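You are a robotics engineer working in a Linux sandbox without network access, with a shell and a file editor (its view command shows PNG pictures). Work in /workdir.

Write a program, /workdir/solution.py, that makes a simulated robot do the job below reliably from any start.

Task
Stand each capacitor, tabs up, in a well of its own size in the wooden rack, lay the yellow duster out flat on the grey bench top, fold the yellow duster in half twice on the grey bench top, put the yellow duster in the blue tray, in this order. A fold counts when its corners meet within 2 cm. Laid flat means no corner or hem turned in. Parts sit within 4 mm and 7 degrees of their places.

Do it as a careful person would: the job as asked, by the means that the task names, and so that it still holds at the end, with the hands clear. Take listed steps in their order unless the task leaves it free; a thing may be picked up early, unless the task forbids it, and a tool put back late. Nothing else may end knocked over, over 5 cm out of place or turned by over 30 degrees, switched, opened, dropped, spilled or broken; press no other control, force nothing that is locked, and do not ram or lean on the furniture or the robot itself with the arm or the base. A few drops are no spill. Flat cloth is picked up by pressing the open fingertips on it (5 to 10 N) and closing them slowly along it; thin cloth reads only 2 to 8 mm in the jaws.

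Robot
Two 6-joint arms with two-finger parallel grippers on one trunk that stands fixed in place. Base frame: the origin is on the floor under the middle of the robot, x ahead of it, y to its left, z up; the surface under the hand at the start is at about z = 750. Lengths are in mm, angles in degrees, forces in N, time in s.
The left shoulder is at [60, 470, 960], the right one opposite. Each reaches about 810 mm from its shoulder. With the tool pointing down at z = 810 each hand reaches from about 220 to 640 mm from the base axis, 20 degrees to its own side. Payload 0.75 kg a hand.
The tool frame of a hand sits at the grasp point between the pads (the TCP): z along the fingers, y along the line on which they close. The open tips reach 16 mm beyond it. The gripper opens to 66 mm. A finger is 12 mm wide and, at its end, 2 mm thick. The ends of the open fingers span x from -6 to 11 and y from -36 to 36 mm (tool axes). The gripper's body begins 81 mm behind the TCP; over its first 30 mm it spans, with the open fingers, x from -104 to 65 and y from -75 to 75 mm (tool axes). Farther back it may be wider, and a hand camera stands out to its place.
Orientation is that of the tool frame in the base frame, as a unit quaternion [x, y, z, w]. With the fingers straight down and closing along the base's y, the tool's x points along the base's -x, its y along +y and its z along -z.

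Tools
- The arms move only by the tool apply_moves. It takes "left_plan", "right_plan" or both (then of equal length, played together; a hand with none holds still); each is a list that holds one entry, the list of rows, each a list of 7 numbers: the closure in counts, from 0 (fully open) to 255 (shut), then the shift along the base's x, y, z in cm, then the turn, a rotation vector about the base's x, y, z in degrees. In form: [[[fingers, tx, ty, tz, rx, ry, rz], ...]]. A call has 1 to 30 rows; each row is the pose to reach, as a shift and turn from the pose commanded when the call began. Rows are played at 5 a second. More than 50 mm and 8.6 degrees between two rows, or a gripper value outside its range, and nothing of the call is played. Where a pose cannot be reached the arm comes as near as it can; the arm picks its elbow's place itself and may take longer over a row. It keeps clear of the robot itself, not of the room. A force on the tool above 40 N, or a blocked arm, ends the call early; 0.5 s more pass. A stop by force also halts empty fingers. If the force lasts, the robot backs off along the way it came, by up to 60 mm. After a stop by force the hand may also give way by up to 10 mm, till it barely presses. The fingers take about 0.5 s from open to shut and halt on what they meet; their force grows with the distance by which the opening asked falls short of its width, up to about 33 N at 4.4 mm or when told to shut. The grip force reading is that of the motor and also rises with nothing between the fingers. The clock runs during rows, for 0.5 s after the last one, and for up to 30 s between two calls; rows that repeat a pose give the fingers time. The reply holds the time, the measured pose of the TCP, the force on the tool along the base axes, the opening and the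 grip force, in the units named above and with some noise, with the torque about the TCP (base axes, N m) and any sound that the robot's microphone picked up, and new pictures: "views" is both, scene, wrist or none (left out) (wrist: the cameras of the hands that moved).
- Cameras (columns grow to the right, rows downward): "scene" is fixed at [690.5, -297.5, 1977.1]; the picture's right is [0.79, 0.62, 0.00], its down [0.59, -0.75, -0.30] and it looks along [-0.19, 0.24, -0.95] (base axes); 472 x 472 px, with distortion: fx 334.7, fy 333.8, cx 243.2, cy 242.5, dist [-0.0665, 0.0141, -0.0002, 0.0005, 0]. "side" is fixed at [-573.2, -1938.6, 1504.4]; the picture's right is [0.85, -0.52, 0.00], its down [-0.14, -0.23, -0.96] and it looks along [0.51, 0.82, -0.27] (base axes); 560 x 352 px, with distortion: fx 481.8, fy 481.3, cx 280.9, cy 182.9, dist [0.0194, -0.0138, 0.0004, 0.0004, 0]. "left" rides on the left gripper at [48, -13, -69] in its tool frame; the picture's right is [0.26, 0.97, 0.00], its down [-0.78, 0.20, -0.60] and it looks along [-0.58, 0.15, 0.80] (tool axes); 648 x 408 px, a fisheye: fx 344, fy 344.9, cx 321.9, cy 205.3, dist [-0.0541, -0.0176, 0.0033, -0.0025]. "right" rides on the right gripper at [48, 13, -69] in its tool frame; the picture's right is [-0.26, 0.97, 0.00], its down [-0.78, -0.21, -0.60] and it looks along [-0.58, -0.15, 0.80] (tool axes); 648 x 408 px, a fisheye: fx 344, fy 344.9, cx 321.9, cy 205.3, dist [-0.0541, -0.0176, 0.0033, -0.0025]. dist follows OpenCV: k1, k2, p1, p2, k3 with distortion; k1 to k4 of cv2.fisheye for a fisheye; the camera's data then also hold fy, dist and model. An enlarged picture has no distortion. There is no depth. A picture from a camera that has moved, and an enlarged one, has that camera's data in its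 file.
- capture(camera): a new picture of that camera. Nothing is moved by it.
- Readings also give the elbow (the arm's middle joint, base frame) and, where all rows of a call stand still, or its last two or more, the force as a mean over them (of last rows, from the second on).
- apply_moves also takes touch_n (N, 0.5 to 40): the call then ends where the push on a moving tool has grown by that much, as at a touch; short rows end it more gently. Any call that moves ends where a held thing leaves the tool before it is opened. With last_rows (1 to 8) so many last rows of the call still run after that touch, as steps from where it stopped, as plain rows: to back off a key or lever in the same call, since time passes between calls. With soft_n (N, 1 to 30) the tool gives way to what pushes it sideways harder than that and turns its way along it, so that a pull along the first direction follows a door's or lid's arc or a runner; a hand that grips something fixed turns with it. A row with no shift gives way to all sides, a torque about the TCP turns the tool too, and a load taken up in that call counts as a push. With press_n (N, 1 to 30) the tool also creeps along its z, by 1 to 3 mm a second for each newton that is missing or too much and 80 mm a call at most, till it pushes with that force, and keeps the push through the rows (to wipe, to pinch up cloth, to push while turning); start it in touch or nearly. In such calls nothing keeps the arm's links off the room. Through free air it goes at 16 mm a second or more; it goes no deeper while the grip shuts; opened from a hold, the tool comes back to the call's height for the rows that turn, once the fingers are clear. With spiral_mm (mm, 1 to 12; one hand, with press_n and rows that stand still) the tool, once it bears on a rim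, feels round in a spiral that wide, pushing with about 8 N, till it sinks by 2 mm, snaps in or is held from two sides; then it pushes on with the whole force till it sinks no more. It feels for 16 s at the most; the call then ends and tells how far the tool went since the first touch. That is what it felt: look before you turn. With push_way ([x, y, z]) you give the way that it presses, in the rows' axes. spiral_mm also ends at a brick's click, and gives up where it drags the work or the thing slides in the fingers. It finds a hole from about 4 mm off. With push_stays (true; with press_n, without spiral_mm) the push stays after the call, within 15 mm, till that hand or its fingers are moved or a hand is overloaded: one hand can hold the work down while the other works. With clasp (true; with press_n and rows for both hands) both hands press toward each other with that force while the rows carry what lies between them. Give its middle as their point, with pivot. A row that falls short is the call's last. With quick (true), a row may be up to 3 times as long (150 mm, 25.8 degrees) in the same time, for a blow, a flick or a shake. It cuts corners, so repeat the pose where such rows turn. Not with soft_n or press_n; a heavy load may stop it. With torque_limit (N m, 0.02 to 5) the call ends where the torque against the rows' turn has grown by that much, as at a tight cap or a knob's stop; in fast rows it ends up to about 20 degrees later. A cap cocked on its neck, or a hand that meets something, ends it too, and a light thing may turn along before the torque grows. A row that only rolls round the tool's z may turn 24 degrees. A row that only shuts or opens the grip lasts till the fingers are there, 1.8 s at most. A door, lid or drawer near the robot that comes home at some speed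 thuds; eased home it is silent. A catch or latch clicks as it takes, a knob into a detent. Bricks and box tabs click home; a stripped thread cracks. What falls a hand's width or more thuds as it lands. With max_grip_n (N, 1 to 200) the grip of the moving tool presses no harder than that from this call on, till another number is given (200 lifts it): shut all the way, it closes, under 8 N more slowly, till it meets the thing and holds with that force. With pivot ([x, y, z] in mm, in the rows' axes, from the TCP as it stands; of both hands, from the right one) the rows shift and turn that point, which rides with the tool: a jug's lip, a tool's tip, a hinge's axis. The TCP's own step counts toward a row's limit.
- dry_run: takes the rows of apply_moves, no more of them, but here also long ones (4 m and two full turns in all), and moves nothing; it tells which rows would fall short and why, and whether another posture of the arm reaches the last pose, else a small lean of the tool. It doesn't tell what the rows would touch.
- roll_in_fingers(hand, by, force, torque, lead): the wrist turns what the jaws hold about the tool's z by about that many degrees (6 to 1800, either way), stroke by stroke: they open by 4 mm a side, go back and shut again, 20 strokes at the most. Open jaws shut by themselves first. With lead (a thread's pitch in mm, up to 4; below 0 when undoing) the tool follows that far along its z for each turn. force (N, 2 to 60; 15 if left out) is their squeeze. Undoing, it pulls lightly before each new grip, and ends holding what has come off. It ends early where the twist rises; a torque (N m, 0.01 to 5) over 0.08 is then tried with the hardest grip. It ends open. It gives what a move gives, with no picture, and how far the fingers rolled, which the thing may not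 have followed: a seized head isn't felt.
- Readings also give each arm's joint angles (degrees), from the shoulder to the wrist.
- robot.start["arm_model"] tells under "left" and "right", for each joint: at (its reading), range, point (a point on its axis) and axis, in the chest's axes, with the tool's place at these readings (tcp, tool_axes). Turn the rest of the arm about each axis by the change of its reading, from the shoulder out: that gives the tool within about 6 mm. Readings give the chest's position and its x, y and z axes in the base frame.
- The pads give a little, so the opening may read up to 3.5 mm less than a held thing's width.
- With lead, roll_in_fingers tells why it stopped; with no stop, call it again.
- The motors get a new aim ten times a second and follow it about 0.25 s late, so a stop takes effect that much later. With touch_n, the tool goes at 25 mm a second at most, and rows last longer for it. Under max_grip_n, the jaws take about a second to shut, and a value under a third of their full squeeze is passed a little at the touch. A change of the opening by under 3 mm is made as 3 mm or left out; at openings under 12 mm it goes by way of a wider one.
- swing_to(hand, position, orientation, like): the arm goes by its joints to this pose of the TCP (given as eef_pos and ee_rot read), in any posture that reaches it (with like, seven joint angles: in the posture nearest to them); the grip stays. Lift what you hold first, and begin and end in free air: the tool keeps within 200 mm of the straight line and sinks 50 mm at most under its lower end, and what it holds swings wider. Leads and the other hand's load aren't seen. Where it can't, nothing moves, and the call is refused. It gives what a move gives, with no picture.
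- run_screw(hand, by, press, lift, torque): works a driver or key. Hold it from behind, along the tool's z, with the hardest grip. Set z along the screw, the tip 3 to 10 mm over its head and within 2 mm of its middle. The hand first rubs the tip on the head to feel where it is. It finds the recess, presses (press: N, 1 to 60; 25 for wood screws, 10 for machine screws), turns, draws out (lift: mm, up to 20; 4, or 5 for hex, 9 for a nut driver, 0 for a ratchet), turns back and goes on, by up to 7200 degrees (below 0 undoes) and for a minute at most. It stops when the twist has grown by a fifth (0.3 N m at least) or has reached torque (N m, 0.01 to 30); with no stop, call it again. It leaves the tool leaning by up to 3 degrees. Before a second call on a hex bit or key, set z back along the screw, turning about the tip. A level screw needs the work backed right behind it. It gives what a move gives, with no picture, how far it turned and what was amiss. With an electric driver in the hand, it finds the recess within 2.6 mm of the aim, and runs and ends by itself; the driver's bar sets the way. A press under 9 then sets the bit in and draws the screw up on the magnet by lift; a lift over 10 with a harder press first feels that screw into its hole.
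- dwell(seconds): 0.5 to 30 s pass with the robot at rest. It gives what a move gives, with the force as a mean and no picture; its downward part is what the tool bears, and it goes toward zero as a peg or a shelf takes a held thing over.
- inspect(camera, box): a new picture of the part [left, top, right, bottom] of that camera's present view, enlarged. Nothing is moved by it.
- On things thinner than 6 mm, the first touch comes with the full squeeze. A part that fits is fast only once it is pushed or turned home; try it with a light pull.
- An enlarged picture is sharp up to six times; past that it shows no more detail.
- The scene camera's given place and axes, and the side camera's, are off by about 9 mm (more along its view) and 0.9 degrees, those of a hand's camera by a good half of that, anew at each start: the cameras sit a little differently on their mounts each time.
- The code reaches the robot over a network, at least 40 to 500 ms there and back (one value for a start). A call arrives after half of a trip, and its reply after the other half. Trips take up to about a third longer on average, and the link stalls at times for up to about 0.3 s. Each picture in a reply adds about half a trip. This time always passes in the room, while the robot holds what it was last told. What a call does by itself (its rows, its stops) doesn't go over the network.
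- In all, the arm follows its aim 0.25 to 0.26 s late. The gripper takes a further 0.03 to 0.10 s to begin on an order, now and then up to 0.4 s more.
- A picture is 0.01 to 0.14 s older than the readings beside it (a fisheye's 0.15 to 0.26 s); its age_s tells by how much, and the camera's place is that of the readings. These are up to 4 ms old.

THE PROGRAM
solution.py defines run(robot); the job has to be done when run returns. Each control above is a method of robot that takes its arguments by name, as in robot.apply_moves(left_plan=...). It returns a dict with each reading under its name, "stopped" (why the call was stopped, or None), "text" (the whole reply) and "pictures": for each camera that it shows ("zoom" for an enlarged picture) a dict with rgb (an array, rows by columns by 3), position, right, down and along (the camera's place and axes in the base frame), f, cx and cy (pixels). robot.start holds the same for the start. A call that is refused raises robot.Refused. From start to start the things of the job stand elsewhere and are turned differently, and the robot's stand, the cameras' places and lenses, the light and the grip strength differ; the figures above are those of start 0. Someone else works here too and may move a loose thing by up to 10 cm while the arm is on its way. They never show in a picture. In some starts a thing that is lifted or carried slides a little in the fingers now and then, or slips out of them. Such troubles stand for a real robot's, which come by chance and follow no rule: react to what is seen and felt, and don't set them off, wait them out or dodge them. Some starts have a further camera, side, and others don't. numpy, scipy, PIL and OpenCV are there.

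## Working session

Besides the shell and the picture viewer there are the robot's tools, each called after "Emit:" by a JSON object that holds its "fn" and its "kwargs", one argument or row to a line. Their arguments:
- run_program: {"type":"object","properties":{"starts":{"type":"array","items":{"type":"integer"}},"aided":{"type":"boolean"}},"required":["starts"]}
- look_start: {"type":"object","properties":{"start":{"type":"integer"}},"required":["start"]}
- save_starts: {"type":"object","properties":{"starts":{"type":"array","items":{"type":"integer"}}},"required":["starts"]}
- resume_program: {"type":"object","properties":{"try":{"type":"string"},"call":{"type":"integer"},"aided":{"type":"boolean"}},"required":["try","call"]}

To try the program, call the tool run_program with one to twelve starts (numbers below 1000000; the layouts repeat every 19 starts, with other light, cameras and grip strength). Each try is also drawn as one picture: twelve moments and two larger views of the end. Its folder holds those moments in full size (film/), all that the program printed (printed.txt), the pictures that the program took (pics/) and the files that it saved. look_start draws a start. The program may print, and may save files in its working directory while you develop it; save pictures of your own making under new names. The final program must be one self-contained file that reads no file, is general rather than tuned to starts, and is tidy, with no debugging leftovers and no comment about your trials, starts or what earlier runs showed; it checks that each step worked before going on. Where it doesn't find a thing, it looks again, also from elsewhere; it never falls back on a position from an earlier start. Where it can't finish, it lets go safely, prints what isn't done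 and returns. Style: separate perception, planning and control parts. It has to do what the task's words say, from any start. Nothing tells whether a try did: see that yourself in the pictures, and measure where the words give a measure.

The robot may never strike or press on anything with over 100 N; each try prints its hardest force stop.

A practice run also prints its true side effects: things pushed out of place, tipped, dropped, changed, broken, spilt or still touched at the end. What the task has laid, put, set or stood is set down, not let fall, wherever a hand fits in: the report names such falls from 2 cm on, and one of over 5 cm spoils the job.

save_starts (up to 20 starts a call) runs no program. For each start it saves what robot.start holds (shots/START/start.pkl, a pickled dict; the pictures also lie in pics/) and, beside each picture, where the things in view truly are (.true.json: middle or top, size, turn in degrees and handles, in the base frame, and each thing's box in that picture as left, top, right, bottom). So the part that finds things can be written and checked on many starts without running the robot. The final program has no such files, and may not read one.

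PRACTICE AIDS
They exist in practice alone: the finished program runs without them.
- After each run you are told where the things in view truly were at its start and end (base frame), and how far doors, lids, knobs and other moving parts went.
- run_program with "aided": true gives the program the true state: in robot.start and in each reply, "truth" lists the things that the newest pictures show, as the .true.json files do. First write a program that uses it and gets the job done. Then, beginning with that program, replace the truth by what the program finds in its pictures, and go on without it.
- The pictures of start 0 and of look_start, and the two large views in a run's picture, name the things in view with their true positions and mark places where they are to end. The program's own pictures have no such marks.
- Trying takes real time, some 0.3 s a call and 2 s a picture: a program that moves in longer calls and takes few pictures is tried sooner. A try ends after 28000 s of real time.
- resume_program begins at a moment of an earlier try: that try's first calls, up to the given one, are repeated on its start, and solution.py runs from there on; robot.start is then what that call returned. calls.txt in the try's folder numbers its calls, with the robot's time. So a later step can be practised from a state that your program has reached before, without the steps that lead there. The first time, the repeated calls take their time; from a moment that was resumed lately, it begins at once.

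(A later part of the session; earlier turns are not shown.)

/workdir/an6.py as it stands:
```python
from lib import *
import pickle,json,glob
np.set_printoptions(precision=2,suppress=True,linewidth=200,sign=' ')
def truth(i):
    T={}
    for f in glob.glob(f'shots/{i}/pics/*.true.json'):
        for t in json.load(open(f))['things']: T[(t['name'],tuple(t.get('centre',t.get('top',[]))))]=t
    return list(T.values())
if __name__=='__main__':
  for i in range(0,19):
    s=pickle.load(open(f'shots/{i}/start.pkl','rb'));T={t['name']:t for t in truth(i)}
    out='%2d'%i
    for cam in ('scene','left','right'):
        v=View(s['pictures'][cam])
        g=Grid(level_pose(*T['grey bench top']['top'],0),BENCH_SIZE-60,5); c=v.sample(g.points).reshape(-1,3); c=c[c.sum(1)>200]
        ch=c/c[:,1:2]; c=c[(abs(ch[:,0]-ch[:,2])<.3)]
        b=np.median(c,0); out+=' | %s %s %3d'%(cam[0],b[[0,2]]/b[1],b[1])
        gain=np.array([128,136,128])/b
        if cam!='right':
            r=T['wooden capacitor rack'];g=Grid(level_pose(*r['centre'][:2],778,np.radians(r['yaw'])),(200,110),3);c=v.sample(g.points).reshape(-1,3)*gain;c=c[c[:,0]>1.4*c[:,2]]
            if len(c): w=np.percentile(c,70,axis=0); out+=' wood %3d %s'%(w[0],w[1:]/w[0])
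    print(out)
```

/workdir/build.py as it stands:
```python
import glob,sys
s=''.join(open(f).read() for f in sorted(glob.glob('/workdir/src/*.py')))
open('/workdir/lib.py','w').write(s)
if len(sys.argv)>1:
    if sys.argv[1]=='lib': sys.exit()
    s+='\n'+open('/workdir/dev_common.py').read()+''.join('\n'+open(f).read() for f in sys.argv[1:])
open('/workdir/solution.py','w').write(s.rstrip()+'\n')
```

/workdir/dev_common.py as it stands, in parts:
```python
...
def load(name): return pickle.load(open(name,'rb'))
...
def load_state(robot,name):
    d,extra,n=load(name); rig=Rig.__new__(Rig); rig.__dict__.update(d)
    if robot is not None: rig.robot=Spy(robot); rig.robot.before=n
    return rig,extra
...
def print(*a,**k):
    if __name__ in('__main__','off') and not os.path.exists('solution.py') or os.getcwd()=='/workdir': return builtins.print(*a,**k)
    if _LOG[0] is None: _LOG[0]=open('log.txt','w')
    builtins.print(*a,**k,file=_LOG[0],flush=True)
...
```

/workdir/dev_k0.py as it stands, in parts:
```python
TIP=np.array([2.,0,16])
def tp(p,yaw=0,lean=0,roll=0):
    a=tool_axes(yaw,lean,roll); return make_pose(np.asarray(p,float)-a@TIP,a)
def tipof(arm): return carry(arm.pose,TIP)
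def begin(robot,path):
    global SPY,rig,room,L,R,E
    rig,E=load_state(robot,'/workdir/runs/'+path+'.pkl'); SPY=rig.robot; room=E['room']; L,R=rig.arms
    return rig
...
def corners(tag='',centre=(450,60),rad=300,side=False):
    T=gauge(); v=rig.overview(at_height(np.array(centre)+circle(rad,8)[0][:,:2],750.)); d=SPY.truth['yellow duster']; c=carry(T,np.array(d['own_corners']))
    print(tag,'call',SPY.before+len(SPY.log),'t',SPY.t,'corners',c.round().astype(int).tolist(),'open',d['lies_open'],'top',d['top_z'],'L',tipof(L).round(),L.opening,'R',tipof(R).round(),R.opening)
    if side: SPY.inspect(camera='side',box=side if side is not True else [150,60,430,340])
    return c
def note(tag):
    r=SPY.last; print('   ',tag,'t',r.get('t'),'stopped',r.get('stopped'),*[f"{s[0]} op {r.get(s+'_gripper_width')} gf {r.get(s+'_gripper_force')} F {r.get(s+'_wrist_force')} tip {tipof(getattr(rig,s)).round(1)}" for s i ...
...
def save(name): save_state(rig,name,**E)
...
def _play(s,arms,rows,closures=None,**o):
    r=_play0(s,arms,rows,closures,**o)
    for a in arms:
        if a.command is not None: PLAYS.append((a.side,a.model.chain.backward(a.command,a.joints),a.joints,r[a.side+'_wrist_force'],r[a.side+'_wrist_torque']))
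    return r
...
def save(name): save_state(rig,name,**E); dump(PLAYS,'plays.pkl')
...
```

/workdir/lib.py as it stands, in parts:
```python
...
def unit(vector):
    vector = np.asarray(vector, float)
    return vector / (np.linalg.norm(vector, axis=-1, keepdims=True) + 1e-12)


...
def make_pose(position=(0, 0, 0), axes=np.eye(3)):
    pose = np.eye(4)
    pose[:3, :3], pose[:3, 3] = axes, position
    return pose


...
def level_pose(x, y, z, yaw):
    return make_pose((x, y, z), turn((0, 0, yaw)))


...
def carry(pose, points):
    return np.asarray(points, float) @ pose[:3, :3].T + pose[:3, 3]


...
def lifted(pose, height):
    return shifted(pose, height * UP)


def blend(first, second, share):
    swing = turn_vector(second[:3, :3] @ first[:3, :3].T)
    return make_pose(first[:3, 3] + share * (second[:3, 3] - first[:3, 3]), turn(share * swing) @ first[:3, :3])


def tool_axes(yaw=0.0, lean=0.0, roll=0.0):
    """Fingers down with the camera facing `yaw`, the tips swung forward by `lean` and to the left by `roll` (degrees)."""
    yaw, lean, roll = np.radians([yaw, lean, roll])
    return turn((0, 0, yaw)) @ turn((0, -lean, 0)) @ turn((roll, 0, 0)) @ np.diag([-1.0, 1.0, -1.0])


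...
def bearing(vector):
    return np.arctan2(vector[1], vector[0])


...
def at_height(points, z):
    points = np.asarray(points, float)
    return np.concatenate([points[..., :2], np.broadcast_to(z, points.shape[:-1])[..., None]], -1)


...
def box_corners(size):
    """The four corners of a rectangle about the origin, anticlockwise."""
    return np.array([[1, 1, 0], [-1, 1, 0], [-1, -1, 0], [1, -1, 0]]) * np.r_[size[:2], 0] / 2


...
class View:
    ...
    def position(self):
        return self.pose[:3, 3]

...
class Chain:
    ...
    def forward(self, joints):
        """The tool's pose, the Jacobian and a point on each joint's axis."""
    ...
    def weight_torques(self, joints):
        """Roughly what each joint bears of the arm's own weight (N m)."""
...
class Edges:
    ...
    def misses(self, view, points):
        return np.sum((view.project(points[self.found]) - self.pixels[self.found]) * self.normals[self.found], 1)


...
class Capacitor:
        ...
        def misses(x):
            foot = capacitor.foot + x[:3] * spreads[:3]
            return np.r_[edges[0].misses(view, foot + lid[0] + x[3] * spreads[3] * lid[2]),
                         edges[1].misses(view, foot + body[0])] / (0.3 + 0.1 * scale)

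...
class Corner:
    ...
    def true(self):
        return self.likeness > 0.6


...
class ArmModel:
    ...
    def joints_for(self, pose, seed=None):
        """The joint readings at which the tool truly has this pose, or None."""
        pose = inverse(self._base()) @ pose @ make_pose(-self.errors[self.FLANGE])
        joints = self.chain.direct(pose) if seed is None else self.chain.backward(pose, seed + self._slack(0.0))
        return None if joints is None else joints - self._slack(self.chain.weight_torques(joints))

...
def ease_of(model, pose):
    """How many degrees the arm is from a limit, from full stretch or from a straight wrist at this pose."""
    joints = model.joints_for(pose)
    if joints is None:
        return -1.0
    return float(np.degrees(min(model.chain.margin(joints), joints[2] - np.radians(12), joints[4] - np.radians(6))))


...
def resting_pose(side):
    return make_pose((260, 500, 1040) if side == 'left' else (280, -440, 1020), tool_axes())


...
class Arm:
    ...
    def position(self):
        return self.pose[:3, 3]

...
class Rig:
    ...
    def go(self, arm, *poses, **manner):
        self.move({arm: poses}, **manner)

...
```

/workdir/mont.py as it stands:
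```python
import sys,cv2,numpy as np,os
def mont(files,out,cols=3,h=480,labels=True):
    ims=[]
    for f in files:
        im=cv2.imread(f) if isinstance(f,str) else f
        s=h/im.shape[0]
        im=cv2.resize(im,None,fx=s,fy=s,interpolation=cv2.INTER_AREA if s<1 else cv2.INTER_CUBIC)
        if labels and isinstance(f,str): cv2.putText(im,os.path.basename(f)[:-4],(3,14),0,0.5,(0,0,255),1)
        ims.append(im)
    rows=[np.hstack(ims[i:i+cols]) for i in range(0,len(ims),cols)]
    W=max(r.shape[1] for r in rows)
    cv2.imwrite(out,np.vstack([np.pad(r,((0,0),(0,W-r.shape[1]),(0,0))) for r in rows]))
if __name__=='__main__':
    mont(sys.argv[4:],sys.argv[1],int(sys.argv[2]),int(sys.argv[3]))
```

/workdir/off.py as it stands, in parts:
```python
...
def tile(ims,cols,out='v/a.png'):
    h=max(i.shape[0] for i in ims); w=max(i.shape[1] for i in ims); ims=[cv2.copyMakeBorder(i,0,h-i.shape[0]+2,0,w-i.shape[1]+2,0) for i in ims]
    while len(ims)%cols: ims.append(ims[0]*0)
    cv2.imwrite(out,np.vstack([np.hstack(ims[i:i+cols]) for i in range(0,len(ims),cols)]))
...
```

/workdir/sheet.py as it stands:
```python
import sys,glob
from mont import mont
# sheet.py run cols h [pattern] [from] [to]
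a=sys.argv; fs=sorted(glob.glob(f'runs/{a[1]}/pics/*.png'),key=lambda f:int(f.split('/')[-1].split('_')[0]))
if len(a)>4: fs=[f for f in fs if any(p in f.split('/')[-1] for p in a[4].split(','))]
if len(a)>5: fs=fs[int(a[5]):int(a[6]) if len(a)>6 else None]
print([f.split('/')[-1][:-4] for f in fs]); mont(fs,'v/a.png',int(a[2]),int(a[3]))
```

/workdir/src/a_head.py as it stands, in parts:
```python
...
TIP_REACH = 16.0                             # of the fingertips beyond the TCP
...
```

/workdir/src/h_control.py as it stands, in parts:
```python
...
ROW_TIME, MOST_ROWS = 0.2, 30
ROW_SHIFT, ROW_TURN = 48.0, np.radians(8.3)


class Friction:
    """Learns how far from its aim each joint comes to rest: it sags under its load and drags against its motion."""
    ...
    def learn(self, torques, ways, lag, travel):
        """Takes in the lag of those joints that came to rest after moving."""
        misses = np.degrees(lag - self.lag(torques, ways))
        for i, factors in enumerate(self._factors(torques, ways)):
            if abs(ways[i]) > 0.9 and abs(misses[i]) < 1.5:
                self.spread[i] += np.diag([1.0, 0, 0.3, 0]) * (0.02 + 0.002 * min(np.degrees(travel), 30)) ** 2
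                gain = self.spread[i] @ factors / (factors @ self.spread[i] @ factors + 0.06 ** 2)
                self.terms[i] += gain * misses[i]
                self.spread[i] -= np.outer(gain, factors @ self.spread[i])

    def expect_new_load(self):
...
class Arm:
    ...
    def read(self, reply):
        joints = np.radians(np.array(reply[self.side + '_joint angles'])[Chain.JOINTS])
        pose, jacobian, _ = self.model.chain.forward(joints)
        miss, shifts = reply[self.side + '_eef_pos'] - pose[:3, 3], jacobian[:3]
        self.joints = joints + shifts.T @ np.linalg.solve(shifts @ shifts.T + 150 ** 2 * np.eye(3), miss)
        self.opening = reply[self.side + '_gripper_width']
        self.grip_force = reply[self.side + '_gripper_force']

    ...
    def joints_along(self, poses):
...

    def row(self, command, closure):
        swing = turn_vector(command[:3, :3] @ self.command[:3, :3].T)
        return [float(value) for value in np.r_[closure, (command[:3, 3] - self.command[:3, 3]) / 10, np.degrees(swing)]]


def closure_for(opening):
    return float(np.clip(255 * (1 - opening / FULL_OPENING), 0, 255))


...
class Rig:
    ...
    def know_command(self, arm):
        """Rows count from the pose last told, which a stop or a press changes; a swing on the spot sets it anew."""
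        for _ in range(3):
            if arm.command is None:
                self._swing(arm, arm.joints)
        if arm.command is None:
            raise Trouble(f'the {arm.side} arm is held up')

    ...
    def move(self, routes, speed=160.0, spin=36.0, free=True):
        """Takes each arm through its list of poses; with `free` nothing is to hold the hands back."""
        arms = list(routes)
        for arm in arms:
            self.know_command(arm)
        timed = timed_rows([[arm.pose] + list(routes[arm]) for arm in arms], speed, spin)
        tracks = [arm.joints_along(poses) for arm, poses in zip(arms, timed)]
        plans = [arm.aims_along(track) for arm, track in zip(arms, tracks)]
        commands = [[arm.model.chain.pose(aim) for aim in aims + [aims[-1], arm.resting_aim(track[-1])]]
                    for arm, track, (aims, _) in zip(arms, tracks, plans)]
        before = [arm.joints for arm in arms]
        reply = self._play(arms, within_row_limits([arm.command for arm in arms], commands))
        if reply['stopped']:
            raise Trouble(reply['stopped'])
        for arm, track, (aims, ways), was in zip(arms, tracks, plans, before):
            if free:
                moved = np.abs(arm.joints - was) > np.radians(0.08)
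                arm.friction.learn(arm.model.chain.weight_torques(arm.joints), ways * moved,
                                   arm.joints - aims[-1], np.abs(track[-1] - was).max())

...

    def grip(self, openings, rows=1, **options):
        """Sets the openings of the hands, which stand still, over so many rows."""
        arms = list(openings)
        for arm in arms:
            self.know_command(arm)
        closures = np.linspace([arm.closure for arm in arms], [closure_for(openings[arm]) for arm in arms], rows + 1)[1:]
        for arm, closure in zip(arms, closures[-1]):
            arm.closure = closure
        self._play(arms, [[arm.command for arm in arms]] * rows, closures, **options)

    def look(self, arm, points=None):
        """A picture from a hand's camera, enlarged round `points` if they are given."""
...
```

View /workdir/v/a.png

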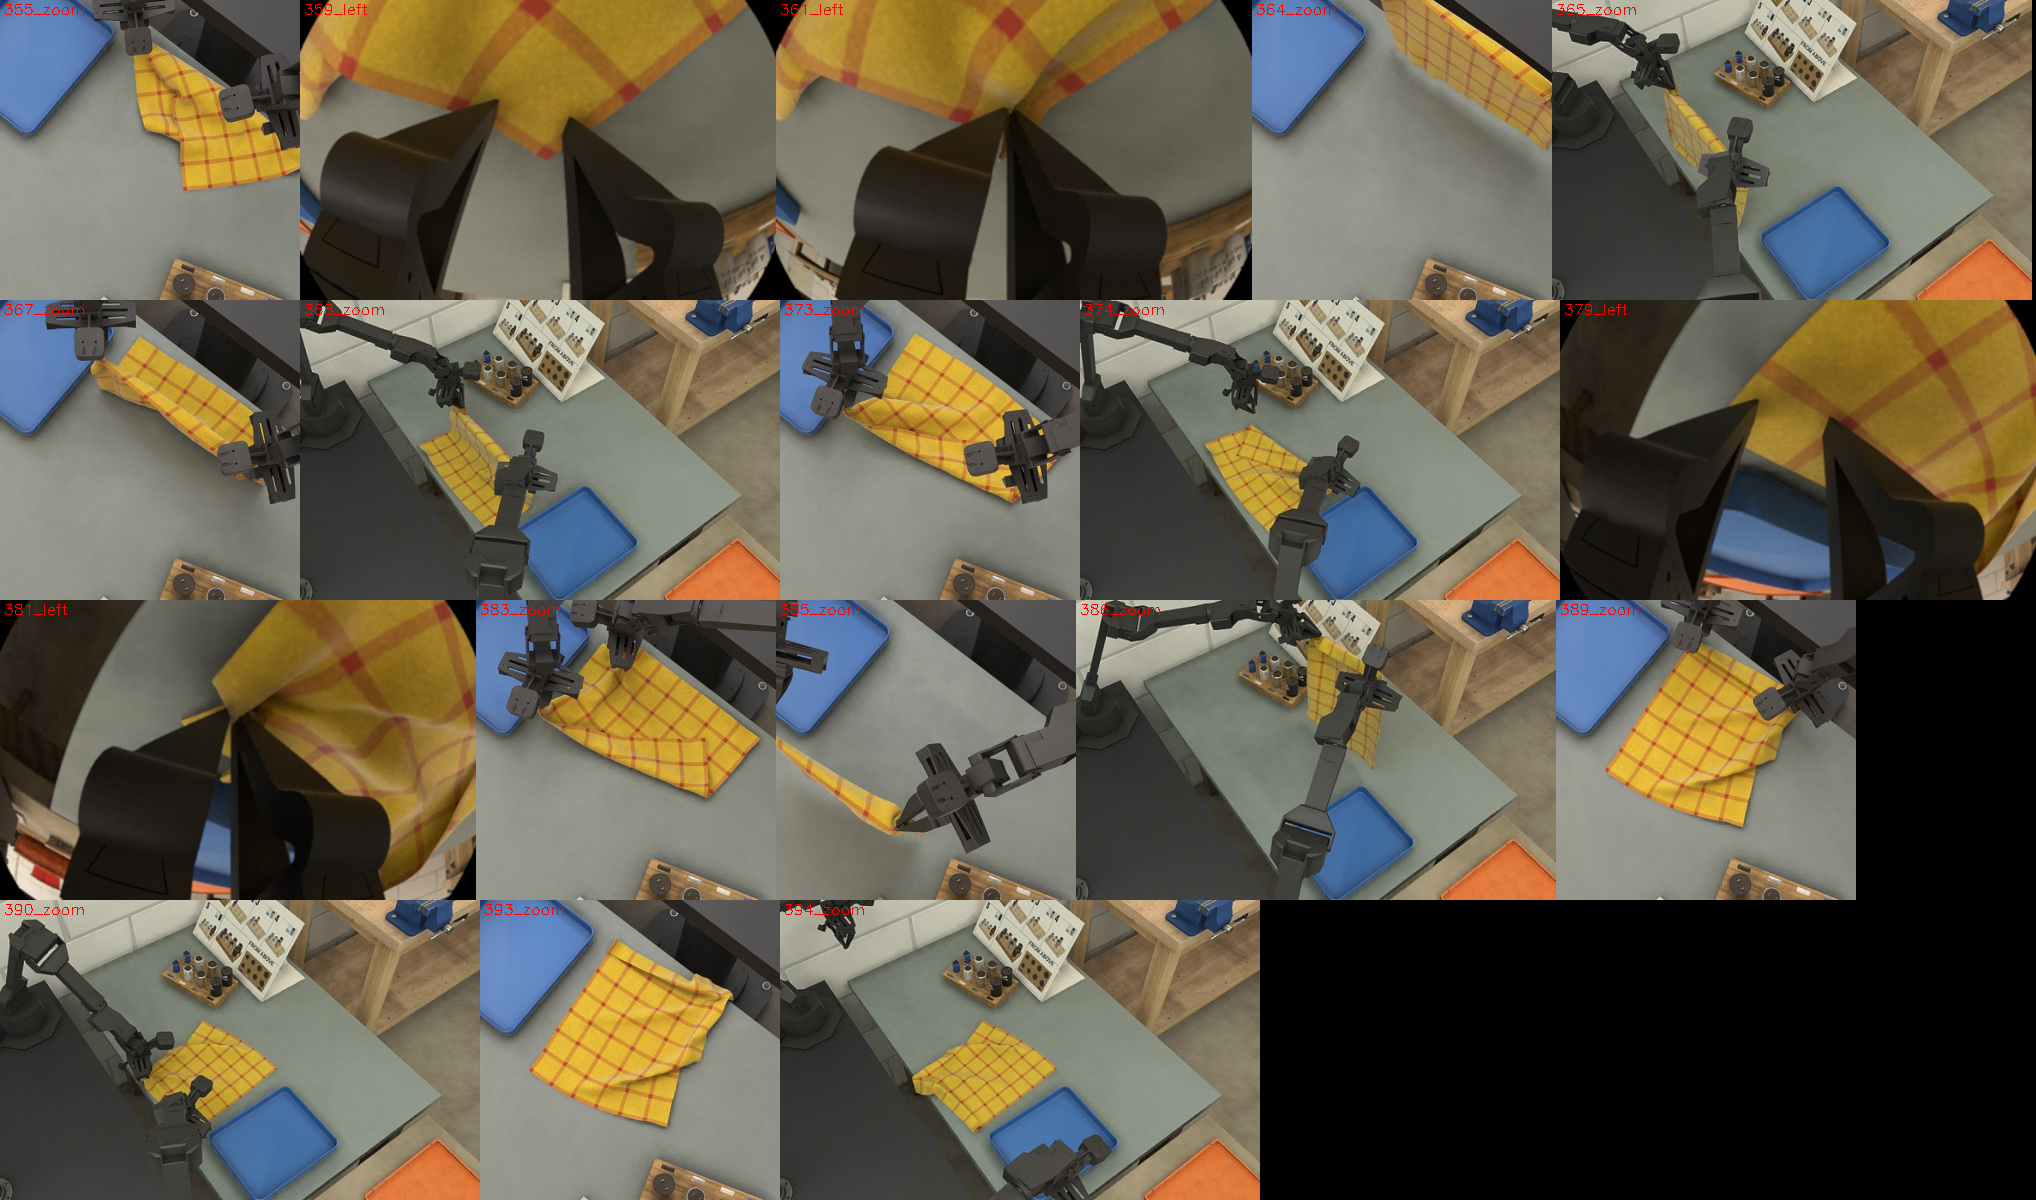

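```bash
cd /workdir && cat > an30.py <<'E'
from off import *
ims=[]
for i in range(19):
    d=json.load(open(f'shots/{i}/pics/000_scene.true.json')); d=d if isinstance(d,list) else d['things']
    im=np.full((560,360,3),255,np.uint8)
    px=lambda p:(int((p[0]-200)/2),int((660-p[1])/2))
    names=[]
    for t in d:
        n=t['name']; names.append(n)
        if 'size' in t and 'yaw' in t and len(t['size'])==3 and 'centre' in t:
            c=carry(level_pose(*t['centre'][:2],0,np.radians(t['yaw'])),box_corners(np.array(t['size'])))
            cv2.polylines(im,[np.array([px(p) for p in c])],True,(0,0,0),1)
            if 'leaflet' in n or 'card' in n or 'rack' in n:
                k=c[np.argsort(c[:,1])[:2]]; print(i,n[:14],k[:,:2].round().astype(int).tolist(),end=' ')
        if n=='yellow duster': dx=t['centre'][0]-431
    print('dx',dx)
    cv2.rectangle(im,px((270+dx,160)),px((650+dx,-120)),(0,180,255),1); cv2.putText(im,str(i),(5,20),0,.7,(0,0,255),2)
    ims.append(im[100:])
print(set(names))
tile([cv2.resize(i,None,fx=.6,fy=.6,interpolation=cv2.INTER_AREA) for i in ims],7)
E
python3 an30.py
```

```text
0 wooden capacit [[478, 223], [608, 234]] dx 0.0
1 wooden capacit [[462, 197], [592, 206]] dx 0.0
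2 wooden capacit [[505, 286], [628, 328]] dx -50.0
3 wooden capacit [[578, 263], [452, 297]] dx 0.0
4 wooden capacit [[616, 313], [493, 355]] dx 0.0
5 wooden capacit [[568, 185], [698, 189]] 5 leaflet [[727, 169], [920, 173]] dx 0.0
6 wooden capacit [[604, 263], [476, 288]] dx 0.0
7 wooden capacit [[601, 245], [480, 292]] dx 0.0
8 wooden capacit [[506, 216], [636, 223]] dx -50.0
9 wooden capacit [[598, 211], [716, 266]] dx 0.0
10 wooden capacit [[578, 269], [452, 300]] dx -50.0
11 wooden capacit [[536, 308], [413, 350]] dx -50.0
12 wooden capacit [[478, 234], [608, 250]] dx 0.0
13 wooden capacit [[595, 237], [718, 277]] dx 0.0
14 wooden capacit [[556, 186], [669, 251]] dx 0.0
15 wooden capacit [[590, 291], [460, 295]] 15 leaflet [[649, 167], [842, 180]] dx 0.0
16 wooden capacit [[469, 239], [597, 260]] dx -50.0
17 wooden capacit [[534, 200], [656, 244]] 17 leaflet [[874, 191], [682, 191]] dx -50.0
18 wooden capacit [[591, 317], [465, 347]] dx -50.0
{'duster tray', 'blue capacitor', 'wooden capacitor rack', 'silver capacitor', 'white capacitor', 'grey bench top', 'blue tray', 'black capacitor', 'yellow duster'}
```

```bash
cd /workdir && python3 - <<'E'
import re
p='src/h_control.py'; s=open(p).read()
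s=s.replace("""ROW_SHIFT, ROW_TURN = 48.0, np.radians(8.3)
""","""ROW_SHIFT, ROW_TURN = 48.0, np.radians(8.3)
STIFFNESS = np.array([43.0, 265.0, 227.0, 10.0, 37.0, 10.4])  # of the joints, in N m per radian
""")
s=s.replace("""                self.terms[i] += gain * misses[i]
""","""                self.terms[i] += gain * misses[i]
                self.terms[i, 2:] = np.maximum(self.terms[i, 2:], 0.0)
""")
s=s.replace("""    def row(self, command, closure):""","""    def pressing_aim(self, joints, force):
        \"\"\"The aim under which the fingertips, held up at these joints, press down with this force.\"\"\"
        pose, jacobian, _ = self.model.chain.forward(joints)
        torques = -force * (jacobian[:3].T + np.cross(jacobian[3:].T, pose[:3, :3] @ TIP)) @ UP / 1000
        lag = self.friction.lag(self.model.chain.weight_torques(joints), np.clip(torques / 0.3, -1, 1))
        return joints + torques / STIFFNESS - lag

    def row(self, command, closure):""")
s=s.replace("""            if free:
                moved""","""            if np.abs(arm.joints - track[-1]).max() > np.radians(1.4 if free else 4.0):
                arm.command = None                # the robot has changed the order, to keep clear of itself
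            elif free:
                moved""")
s=s.replace("""    def grip(self, openings""","""    def press(self, poses, force):
        \"\"\"Has the hands, which are at or just over these poses, press down with this force.\"\"\"
        arms = list(poses)
        for arm in arms:
            self.know_command(arm)
        commands = [arm.model.chain.pose(arm.pressing_aim(arm.joints_along([poses[arm]])[0], force)) for arm in arms]
        self._play(arms, [[blend(arm.command, command, share) for arm, command in zip(arms, commands)] for share in (0.4, 0.7, 1, 1)])

    def grip(self, openings""")
open(p,'w').write(s)
p='src/a_head.py'; s=open(p).read()
s=s.replace("""UP = np""","""TIP = np.array([2.0, 0.0, TIP_REACH])        # between the fingers' ends, in the tool frame
UP = np""")
open(p,'w').write(s)
E
cat >> dev_k0.py <<'E'
def low(xy,z,yaw,lean,roll=0):
    """pose whose lowest finger edge is at (xy,z)"""
    a=tool_axes(yaw,lean,roll); return make_pose(np.r_[xy[:2],z]-a@(TIP+[5*np.clip(lean/10,-1,1),0,0]),a)
def jpinch(spec,opening=24,force=8,rows=3,look=False,hover=40,z=751.5,lift=15):
    for a in spec: a.closure=closure_for(opening)
    at=lambda h:{a:low(s[0],z+h,*s[1:]) for a,s in spec.items()}
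    ls=lambda d:{a:[p] for a,p in d.items()}
    rig.move(ls(at(hover))); rig.move(ls(at(3)),speed=80); note('over')
    rig.press(at(0),force); note('pressed')
    if look: [rig.look(a) for a in spec]
    rig.grip({a:0 for a in spec},rows=rows); note('closed')
    if SPY.last['stopped']: print(SPY.last['text'])
    if look: [rig.look(a) for a in spec]
    rig.move(ls(at(lift)),speed=60,free=False); note('lifted')
E
cat > dev_k5.py <<'E'
def run(robot):
    begin(robot,'018_start13/flat')
    L.friction=Friction(); L.command=None; R.command=None
    c=corners('start')
    e=unit(at_height(c[1]-c[0],0)); n=np.cross(UP,e); yaw=np.degrees(bearing(-n))
    print('yaw',yaw)
    jpinch({R:(c[0]+e*19+n*12,yaw,30),L:(c[1]-e*19+n*12,yaw,20)},look=True)
    w=140-19-12-1
    path=[(500,900,40),(330,1140,50),(250,1140,50)]
    rig.move({a:[tp((x,20+s*w,z),0,l) for x,z,l in path] for a,s in((L,1),(R,-1))},speed=140,free=False); note('hang')
    c=corners('hang',side=True)
    path=[(262,1112,50),(300,1075,50),(450,940,42),(590,800,36),(632,762,35),(640,757,35)]
    rig.move({a:[tp((x,20+s*w,z),0,l) for x,z,l in path] for a,s in((L,1),(R,-1))},speed=130,free=False); note('down')
    c=corners('down',side=True); [rig.look(a) for a in(L,R)]; save('down')
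    rig.grip({L:24,R:24},rows=3); [rig.look(a) for a in(L,R)]
    rig.move({a:[lifted(a.pose,60),resting_pose(a.side)] for a in(L,R)})
    c=corners('flat',side=True); save('flat')
E
python3 build.py lib; python3 build.py dev_k0.py dev_k5.py; cat an27.py; python3 - <<'E'
from off import *
exec(open('dev_k0.py').read().split('PLAYS=')[0]); 
rig,E=load_state(None,'runs/018_start13/flat.pkl'); L,R=rig.arms
w=108
for x,z,l in [(500,900,40),(330,1140,50),(250,1140,50),(262,1112,50),(300,1075,50),(450,940,42),(590,800,36),(632,762,35),(640,757,35)]:
    print(x,z,[ (round(ease_of(a.model,tp((x,20+s*w,z),0,l))), np.degrees(a.model.joints_for(tp((x,20+s*w,z),0,l))).round()) for a,s in((L,1),(R,-1))])
print(ease_of(R.model,tp((600,-55,755),16,30)),ease_of(L.model,tp((527,190,755),16,20)))
E
```

```text
from off import *
exec(open('dev_k0.py').read())
rig,E=load_state(None,'runs/014_start13/trail.pkl'); L,R=rig.arms; room=E['room']
def chk(arm,*poses):
    t=timed_rows([[arm.pose]+list(poses)],160,36)[0]
    try:
        tr=arm.joints_along(t); arm.joints=tr[-1]; print(arm.side,'end',np.degrees(tr[-1]).round(),'minpitch',np.degrees(np.abs(tr[:,4]).min()).round(),'minelbow',np.degrees(tr[:,2].min()).round(),'maxstep',np.degrees(np.abs(np.diff(tr,axis=0)).max()).round())
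    except Trouble as e: print(e)
if __name__=='__main__':
    chk(L,tp((350,120,1200),-60,65),tp((350,20,1325),-70,85))
    chk(R,tp((330,-280,980),70,35),P((350,-170,870),90,70))
    chk(R,P((350,-70,875),90,88)); chk(R,P((350,20,875),90,88))
    chk(R,tp((380,-60,950),85,70),tp((400,-130,1050),70,40))
    chk(R,tp((350,-40,1200),60,65),tp((350,-20,1325),70,85))
    chk(L,tp((350,250,1150),-70,55),P((350,170,870),-90,70))
    chk(L,P((350,70,875),-90,88)); chk(L,P((350,-20,875),-90,88))
500 900 [(38, array([ 49.,  27.,  89., -48.,  44.,  74.])), (38, array([ 51.,  32.,  80., -40.,  48.,  73.]))]
330 1140 [(46, array([ 73.,  -0.,  86., -51.,  80.,  74.])), (44, array([ 74.,   7.,  77., -46.,  82.,  73.]))]
250 1140 [(37, array([ 86.,  -3.,  89., -53.,  89.,  83.])), (36, array([ 85.,   4.,  80., -48.,  90.,  82.]))]
262 1112 [(42, array([ 84.,  -3.,  95., -53.,  84.,  85.])), (41, array([ 84.,   4.,  86., -48.,  85.,  85.]))]
300 1075 [(51, array([ 78.,  -1., 100., -54.,  75.,  87.])), (50, array([ 78.,   6.,  91., -48.,  76.,  86.]))]
450 940 [(43, array([ 55.,  18.,  96., -50.,  49.,  79.])), (46, array([ 56.,  23.,  88., -42.,  52.,  78.]))]
590 800 [(21, array([ 41.,  49.,  69., -40.,  40.,  62.])), (16, array([ 43.,  54.,  58., -32.,  45.,  61.]))]
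632 762 [(10, array([ 38.,  60.,  53., -35.,  43.,  54.])), (2, array([ 40.,  68.,  37., -26.,  50.,  52.]))]
640 757 [(7, array([ 38.,  63.,  49., -34.,  44.,  53.])), (-1, array([ 39.,  71.,  31., -25.,  52.,  50.]))]
5.02928723626352 25.01708731639622
```

```bash
cd /workdir && cat > dev_k5.py <<'E'
def run(robot):
    begin(robot,'018_start13/flat')
    L.friction=Friction(); L.command=None; R.command=None
    c=corners('start')
    e=unit(at_height(c[1]-c[0],0)); n=np.cross(UP,e); yaw=np.degrees(bearing(-n))
    print('yaw',yaw)
    jpinch({R:(c[0]+(e+n)*12.5,yaw+45,32),L:(c[1]-e*16+n*10,yaw,25)},opening=20,look=True)
    H=((L,160-24,0),(R,-120+18,45))
    path=[(500,900,40),(330,1140,50),(250,1140,50)]
    rig.move({a:[tp((x,y,z),w,l) for x,z,l in path] for a,y,w in H},speed=140,free=False); note('hang')
    c=corners('hang',side=True)
    path=[(262,1112,50),(300,1075,50),(450,940,42),(590,800,37),(626,764,37),(634,758,37)]
    rig.move({a:[tp((x,y,z),w,l) for x,z,l in path] for a,y,w in H},speed=130,free=False); note('down')
    c=corners('down',side=True); [rig.look(a) for a in(L,R)]; save('down')
    rig.grip({L:20,R:20},rows=3); [rig.look(a) for a in(L,R)]
    rig.move({a:[lifted(a.pose,60),resting_pose(a.side)] for a in(L,R)})
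    c=corners('flat',side=True); save('flat')
E
python3 build.py dev_k0.py dev_k5.py; python3 - <<'E'
from off import *
exec(open('dev_k0.py').read()); 
rig,E=load_state(None,'runs/018_start13/flat.pkl'); L,R=rig.arms
H=((L,160-24,0),(R,-120+18,45))
for x,z,l in [(500,900,40),(330,1140,50),(250,1140,50),(262,1112,50),(300,1075,50),(450,940,42),(590,800,37),(626,764,37),(634,758,37)]:
    print(x,z,[ (round(ease_of(a.model,tp((x,y,z),w,l))), np.degrees(a.model.joints_for(tp((x,y,z),w,l))).round()) for a,y,w in H])
print(ease_of(R.model,low((600,-61),751,61,32)),ease_of(L.model,low((528,196),751,16,25)))
E
```

```text
500 900 [(37, array([ 49.,  26.,  91., -48.,  43.,  74.])), (16, array([ 38.,  23.,  95.,  14.,  22., -18.]))]
330 1140 [(47, array([ 73.,  -2.,  88., -51.,  79.,  74.])), (38, array([ 58., -12.,  99., -12.,  44.,  17.]))]
250 1140 [(37, array([ 86.,  -5.,  91., -53.,  89.,  83.])), (44, array([ 73., -18., 105., -26.,  50.,  36.]))]
262 1112 [(42, array([ 84.,  -4.,  96., -53.,  84.,  85.])), (38, array([ 70., -18., 110., -26.,  44.,  37.]))]
300 1075 [(51, array([ 78.,  -3., 101., -54.,  75.,  87.])), (28, array([ 63., -14., 114., -23.,  34.,  32.]))]
450 940 [(42, array([ 54.,  17.,  98., -50.,  48.,  79.])), (15, array([ 42.,  13., 104.,   7.,  21.,  -8.]))]
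590 800 [(22, array([ 41.,  48.,  72., -43.,  38.,  65.])), (19, array([ 32.,  46.,  73.,  21.,  25., -28.]))]
626 764 [(13, array([ 38.,  57.,  60., -40.,  39.,  60.])), (14, array([ 30.,  56.,  61.,  21.,  28., -30.]))]
634 758 [(11, array([ 38.,  59.,  57., -39.,  39.,  58.])), (11, array([ 29.,  59.,  57.,  21.,  29., -30.]))]
5.729386717086296 25.66510294345056
```

Emit:
{"fn": "resume_program", "kwargs": {
  "try": "runs/018_start13",
  "call": 345,
  "aided": true
}}

```text
start 13: the program crashed; ended at 576 s after 12 calls; force stops 0; side effects: none; picture: runs/019_start13/film.png
truly, at the start (base frame, mm): wooden capacitor rack middle [621.0, 366.0, 764.0], turned -72.0 degrees; blue capacitor middle [427.0, 353.0, 782.0], turned -123.0 degrees; blue capacitor middle [353.0, 551.0, 782.0], turned -109.0 degrees; white capacitor middle [352.0, 221.0, 785.0], turned -55.0 degrees; white capacitor middle [349.0, 462.0, 785.0], turned -62.0 degrees; silver capacitor middle [417.0, 456.0, 789.0], turned -81.0 degrees; silver capacitor middle [478.0, 445.0, 789.0], turned -80.0 degrees; black capacitor middle [476.0, 505.0, 793.0], turned -93.0 degrees; black capacitor middle [310.0, 282.0, 793.0], turned -96.0 degrees; yellow duster middle [431.0, 66.0, 768.0], its own corners [[517.0, 90.0, 751.0], [569.0, 37.0, 763.0], [298.0, 75.0, 752.0], [399.0, 164.0, 751.0]], 26% lying open; grey bench top top [600.0, 115.0, 750.0], turned 90.0 degrees; duster tray top [450.0, -250.0, 754.0], turned -90.0 degrees; blue tray middle [450.0, -250.0, 765.0], turned -90.0 degrees
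truly, at the end (base frame, mm): wooden capacitor rack middle [622.0, 366.0, 764.0], turned -72.0 degrees; blue capacitor middle [630.0, 461.0, 790.0], turned -113.0 degrees; blue capacitor middle [575.0, 443.0, 790.0], turned -139.0 degrees; white capacitor middle [592.0, 392.0, 793.0], turned -25.0 degrees; white capacitor middle [647.0, 409.0, 793.0], turned -52.0 degrees; silver capacitor middle [608.0, 337.0, 797.0], turned -89.0 degrees; silver capacitor middle [664.0, 354.0, 797.0], turned -111.0 degrees; black capacitor middle [682.0, 296.0, 801.0], turned -73.0 degrees; black capacitor middle [627.0, 278.0, 801.0], turned -117.0 degrees; yellow duster middle [410.0, 51.0, 754.0], its own corners [[614.0, -68.0, 751.0], [533.0, 208.0, 754.0], [240.0, 137.0, 717.0], [298.0, -98.0, 770.0]], 75% lying open; grey bench top top [600.0, 115.0, 750.0], turned 90.0 degrees; duster tray top [450.0, -250.0, 754.0], turned -90.0 degrees; blue tray middle [450.0, -250.0, 765.0], turned -90.0 degrees; leaflet middle [834.0, 385.0, 883.0], turned -90.0 degrees
Traceback (most recent call last):
  File "solution.py", line 1964, in run
    jpinch({R:(c[0]+(e+n)*12.5,yaw+45,32),L:(c[1]-e*16+n*10,yaw,25)},opening=20,look=True)
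    ~~~~~~^^^^^^^^^^^^^^^^^^^^^^^^^^^^^^^^^^^^^^^^^^^^^^^^^^^^^^^^^^^^^^^^^^^^^^^^^^^^^^^^
  File "solution.py", line 1956, in jpinch
    rig.move(ls(at(lift)),speed=60,free=False); note('lifted')
    ~~~~~~~~^^^^^^^^^^^^^^^^^^^^^^^^^^^^^^^^^^
  File "solution.py", line 1467, in move
    raise Trouble(reply['stopped'])
<run_path>.Trouble: stopped in row 5 (left hand): the held thing left the tool; the commanded pose is now the measured one
```

```bash
cd /workdir && cat runs/019_start13/log.txt | cut -c1-260; python3 sheet.py 019_start13 3 400 zoom,left,right
```

```text
start call 346 t 556.4 corners [[615, -69, 751], [534, 213, 760], [244, 132, 716], [300, -102, 770]] open 0.75 top 776.0 L [  251.   503.  1014.] 29.7 R [ 280. -441. 1005.] 29.7
yaw 15.997391280326775
    over t 565.1 stopped None l op 19.7 gf 0.1 F [4.5, -3.9, -1.7] tip [ 532.9  196.6  755.5] r op 19.7 gf 0.1 F [15.8, 9.8, -3.4] tip [602.4 -56.4 755.2]
    pressed t 566.6 stopped None l op 19.7 gf 0.1 F [7.1, -2.3, 15.0] tip [ 531.3  195.8  754.6] r op 19.7 gf 0.1 F [19.2, 12.9, 14.3] tip [600.2 -59.7 754. ]
    closed t 573.6 stopped None l op 0.0 gf 17.2 F [3.0, 0.6, 15.5] tip [ 530.4  196.9  754.6] r op 0.0 gf 18.7 F [-1.7, 0.3, 15.8] tip [598.8 -60.1 754. ]
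['396_zoom', '397_zoom', '403_right', '404_left', '406_right', '407_left']
```

View /workdir/v/a.png

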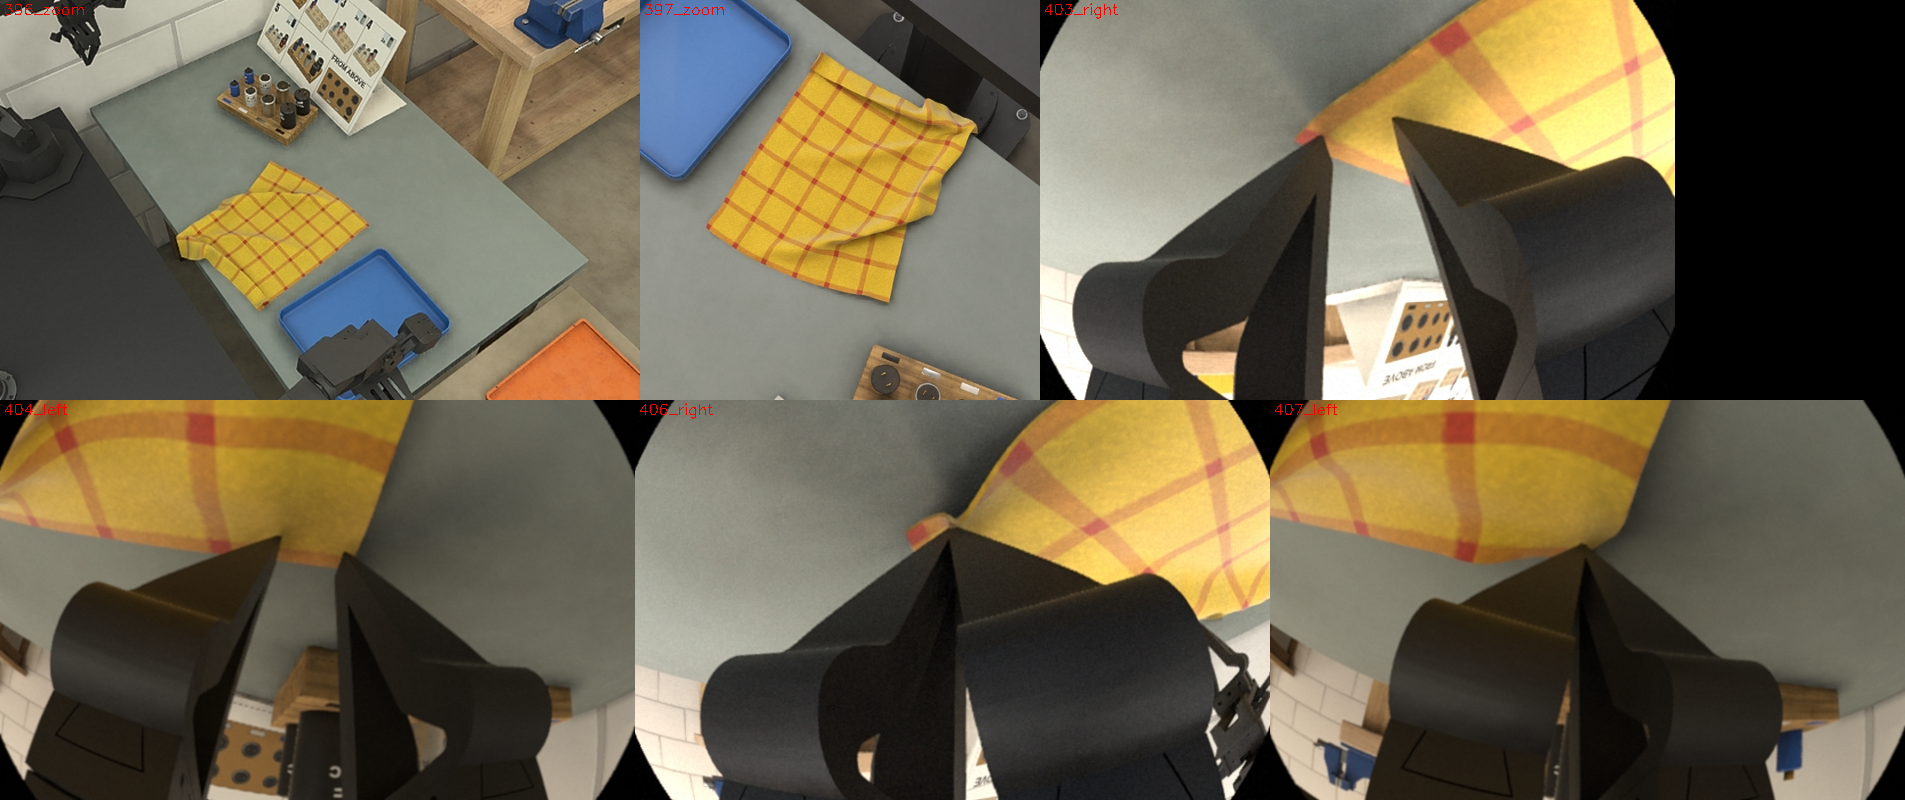

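```bash
cd /workdir && cat > dev_k5.py <<'E'
def trial(a,k,mode,opening,lean,force,rows,margin=7,look=True):
    rig.go(a,lifted(a.pose,60)) if a.position[2]<850 else None
    c=corners(f'== {mode} op {opening} lean {lean} F {force} rows {rows}',centre=(560,0),rad=150)
    e=unit(at_height(c[1]-c[0],0)); n=np.cross(UP,e); yaw=np.degrees(bearing(-n))
    if mode=='edge': g=c[0]+e*(margin+opening/2)+n*11; w=yaw
    if mode=='bis': g=c[0]+unit(e+n)*(margin+opening/2); w=yaw+45
    if mode=='perp': g=c[0]+unit(e+n)*(margin*1.4+opening/2); w=yaw-45
    if mode=='across': g=c[0]+n*(margin+opening/2)+e*11; w=yaw+90
    a.closure=closure_for(opening)
    at=lambda h: low(g,751.5+h,w,lean)
    try:
        rig.go(a,at(30),at(3)); rig.press({a:at(0)},force); f=SPY.last['right_wrist_force'][2]; z=tipof(a)[2]
        rig.grip({a:0},rows=rows); o=a.opening; st=SPY.last['stopped']
        rig.look(a)
        try: rig.go(a,at(25),speed=60,free=False)
        except Trouble as t: print(t)
        print('   RESULT F',f,'z',round(z,1),'closed',o,st,'lifted',a.opening,'t',SPY.t)
        rig.look(a)
        rig.go(a,at(3),speed=60,free=False); rig.press({a:at(0)},2); rig.grip({a:opening},rows=2); rig.go(a,at(30))
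    except Trouble as t: print('TROUBLE',t)
def run(robot):
    begin(robot,'018_start13/flat')
    L.friction=Friction(); L.command=None; R.command=None
    c=corners('start')
    # draw the cloth's corner nearer first
    for t in [('edge',30,25,5,3),('bis',30,25,5,3),('edge',24,25,5,3),('bis',24,25,5,3),('edge',36,25,5,3),('bis',36,25,5,3),('edge',30,25,2,3),('bis',30,25,2,1),('edge',44,25,5,3)]:
        trial(R,0,*t)
E
python3 build.py dev_k0.py dev_k5.py
```

```text
(no output)
```

Emit:
{"fn": "resume_program", "kwargs": {
  "try": "runs/018_start13",
  "call": 345,
  "aided": true
}}

```text
start 13: the program ran to its end; ended at 560 s after 11 calls; force stops 0; side effects: none; picture: runs/020_start13/film.png
truly, at the start (base frame, mm): wooden capacitor rack middle [621.0, 366.0, 764.0], turned -72.0 degrees; blue capacitor middle [427.0, 353.0, 782.0], turned -123.0 degrees; blue capacitor middle [353.0, 551.0, 782.0], turned -109.0 degrees; white capacitor middle [352.0, 221.0, 785.0], turned -55.0 degrees; white capacitor middle [349.0, 462.0, 785.0], turned -62.0 degrees; silver capacitor middle [417.0, 456.0, 789.0], turned -81.0 degrees; silver capacitor middle [478.0, 445.0, 789.0], turned -80.0 degrees; black capacitor middle [476.0, 505.0, 793.0], turned -93.0 degrees; black capacitor middle [310.0, 282.0, 793.0], turned -96.0 degrees; yellow duster middle [431.0, 66.0, 768.0], its own corners [[517.0, 90.0, 751.0], [569.0, 37.0, 763.0], [298.0, 75.0, 752.0], [399.0, 164.0, 751.0]], 26% lying open; grey bench top top [600.0, 115.0, 750.0], turned 90.0 degrees; duster tray top [450.0, -250.0, 754.0], turned -90.0 degrees; blue tray middle [450.0, -250.0, 765.0], turned -90.0 degrees
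truly, at the end (base frame, mm): wooden capacitor rack middle [622.0, 366.0, 764.0], turned -72.0 degrees; blue capacitor middle [630.0, 461.0, 790.0], turned -113.0 degrees; blue capacitor middle [575.0, 443.0, 790.0], turned -139.0 degrees; white capacitor middle [592.0, 392.0, 793.0], turned -25.0 degrees; white capacitor middle [647.0, 409.0, 793.0], turned -52.0 degrees; silver capacitor middle [608.0, 337.0, 797.0], turned -89.0 degrees; silver capacitor middle [664.0, 354.0, 797.0], turned -111.0 degrees; black capacitor middle [682.0, 296.0, 801.0], turned -73.0 degrees; black capacitor middle [627.0, 278.0, 801.0], turned -117.0 degrees; yellow duster middle [408.0, 53.0, 754.0], its own corners [[613.0, -65.0, 751.0], [532.0, 217.0, 760.0], [242.0, 136.0, 716.0], [298.0, -98.0, 770.0]], 75% lying open; grey bench top top [600.0, 115.0, 750.0], turned 90.0 degrees; duster tray top [450.0, -250.0, 754.0], turned -90.0 degrees; blue tray middle [450.0, -250.0, 765.0], turned -90.0 degrees; wire brush middle [380.0, -750.0, 770.0], turned 160.0 degrees; steel motor plate middle [120.0, -750.0, 753.0], turned 90.0 degrees
```

```bash
cd /workdir; cat runs/020_start13/log.txt | cut -c1-200; python3 sheet.py 020_start13 6 210 right
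```

```text
start call 346 t 556.4 corners [[615, -69, 751], [534, 213, 760], [244, 132, 716], [300, -102, 770]] open 0.75 top 776.0 L [  251.   503.  1014.] 29.7 R [ 280. -441. 1005.] 29.7
== edge op 30 lean 25 F 5 rows 3 call 347 t 556.4 corners [[615, -69, 751], [534, 213, 760], [244, 132, 716], [300, -102, 770]] open 0.75 top 776.0 L [  251.   503.  1014.] 29.7 R [ 280. -441. 1005.] 
TROUBLE the right arm does not reach [598. -51. 788.]
== bis op 30 lean 25 F 5 rows 3 call 349 t 557.9 corners [[615, -69, 751], [534, 213, 760], [244, 132, 716], [300, -102, 770]] open 0.75 top 776.0 L [  252.   504.  1014.] 29.7 R [ 280. -441. 1005.] 2
TROUBLE the right arm does not reach [595. -59. 788.]
== edge op 24 lean 25 F 5 rows 3 call 350 t 557.9 corners [[615, -69, 751], [534, 213, 760], [244, 132, 716], [300, -102, 770]] open 0.75 top 776.0 L [  252.   504.  1014.] 29.7 R [ 280. -441. 1005.] 
TROUBLE the right arm does not reach [599. -54. 788.]
== bis op 24 lean 25 F 5 rows 3 call 351 t 557.9 corners [[615, -69, 751], [534, 213, 760], [244, 132, 716], [300, -102, 770]] open 0.75 top 776.0 L [  252.   504.  1014.] 29.7 R [ 280. -441. 1005.] 2
TROUBLE the right arm does not reach [598. -60. 788.]
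== edge op 36 lean 25 F 5 rows 3 call 352 t 557.9 corners [[615, -69, 751], [534, 213, 760], [244, 132, 716], [300, -102, 770]] open 0.75 top 776.0 L [  252.   504.  1014.] 29.7 R [ 280. -441. 1005.] 
TROUBLE the right arm does not reach [597. -48. 788.]
== bis op 36 lean 25 F 5 rows 3 call 353 t 557.9 corners [[615, -69, 751], [534, 213, 760], [244, 132, 716], [300, -102, 770]] open 0.75 top 776.0 L [  252.   504.  1014.] 29.7 R [ 280. -441. 1005.] 2
TROUBLE the right arm does not reach [593. -57. 772.]
== edge op 30 lean 25 F 2 rows 3 call 354 t 557.9 corners [[615, -69, 751], [534, 213, 760], [244, 132, 716], [300, -102, 770]] open 0.75 top 776.0 L [  252.   504.  1014.] 29.7 R [ 280. -441. 1005.] 
TROUBLE the right arm does not reach [598. -51. 788.]
== bis op 30 lean 25 F 2 rows 1 call 355 t 557.9 corners [[615, -69, 751], [534, 213, 760], [244, 132, 716], [300, -102, 770]] open 0.75 top 776.0 L [  252.   504.  1014.] 29.7 R [ 280. -441. 1005.] 2
TROUBLE the right arm does not reach [595. -59. 788.]
== edge op 44 lean 25 F 5 rows 3 call 356 t 557.9 corners [[615, -69, 751], [534, 213, 760], [244, 132, 716], [300, -102, 770]] open 0.75 top 776.0 L [  252.   504.  1014.] 29.7 R [ 280. -441. 1005.] 
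TROUBLE the right arm does not reach [596. -44. 787.]
[]Traceback (most recent call last):
  File "/workdir/sheet.py", line 7, in <module>
    print([f.split('/')[-1][:-4] for f in fs]); mont(fs,'v/a.png',int(a[2]),int(a[3]))
                                                ~~~~^^^^^^^^^^^^^^^^^^^^^^^^^^^^^^^^^^
  File "/workdir/mont.py", line 11, in mont
    W=max(r.shape[1] for r in rows)
ValueError: max() iterable argument is empty
```

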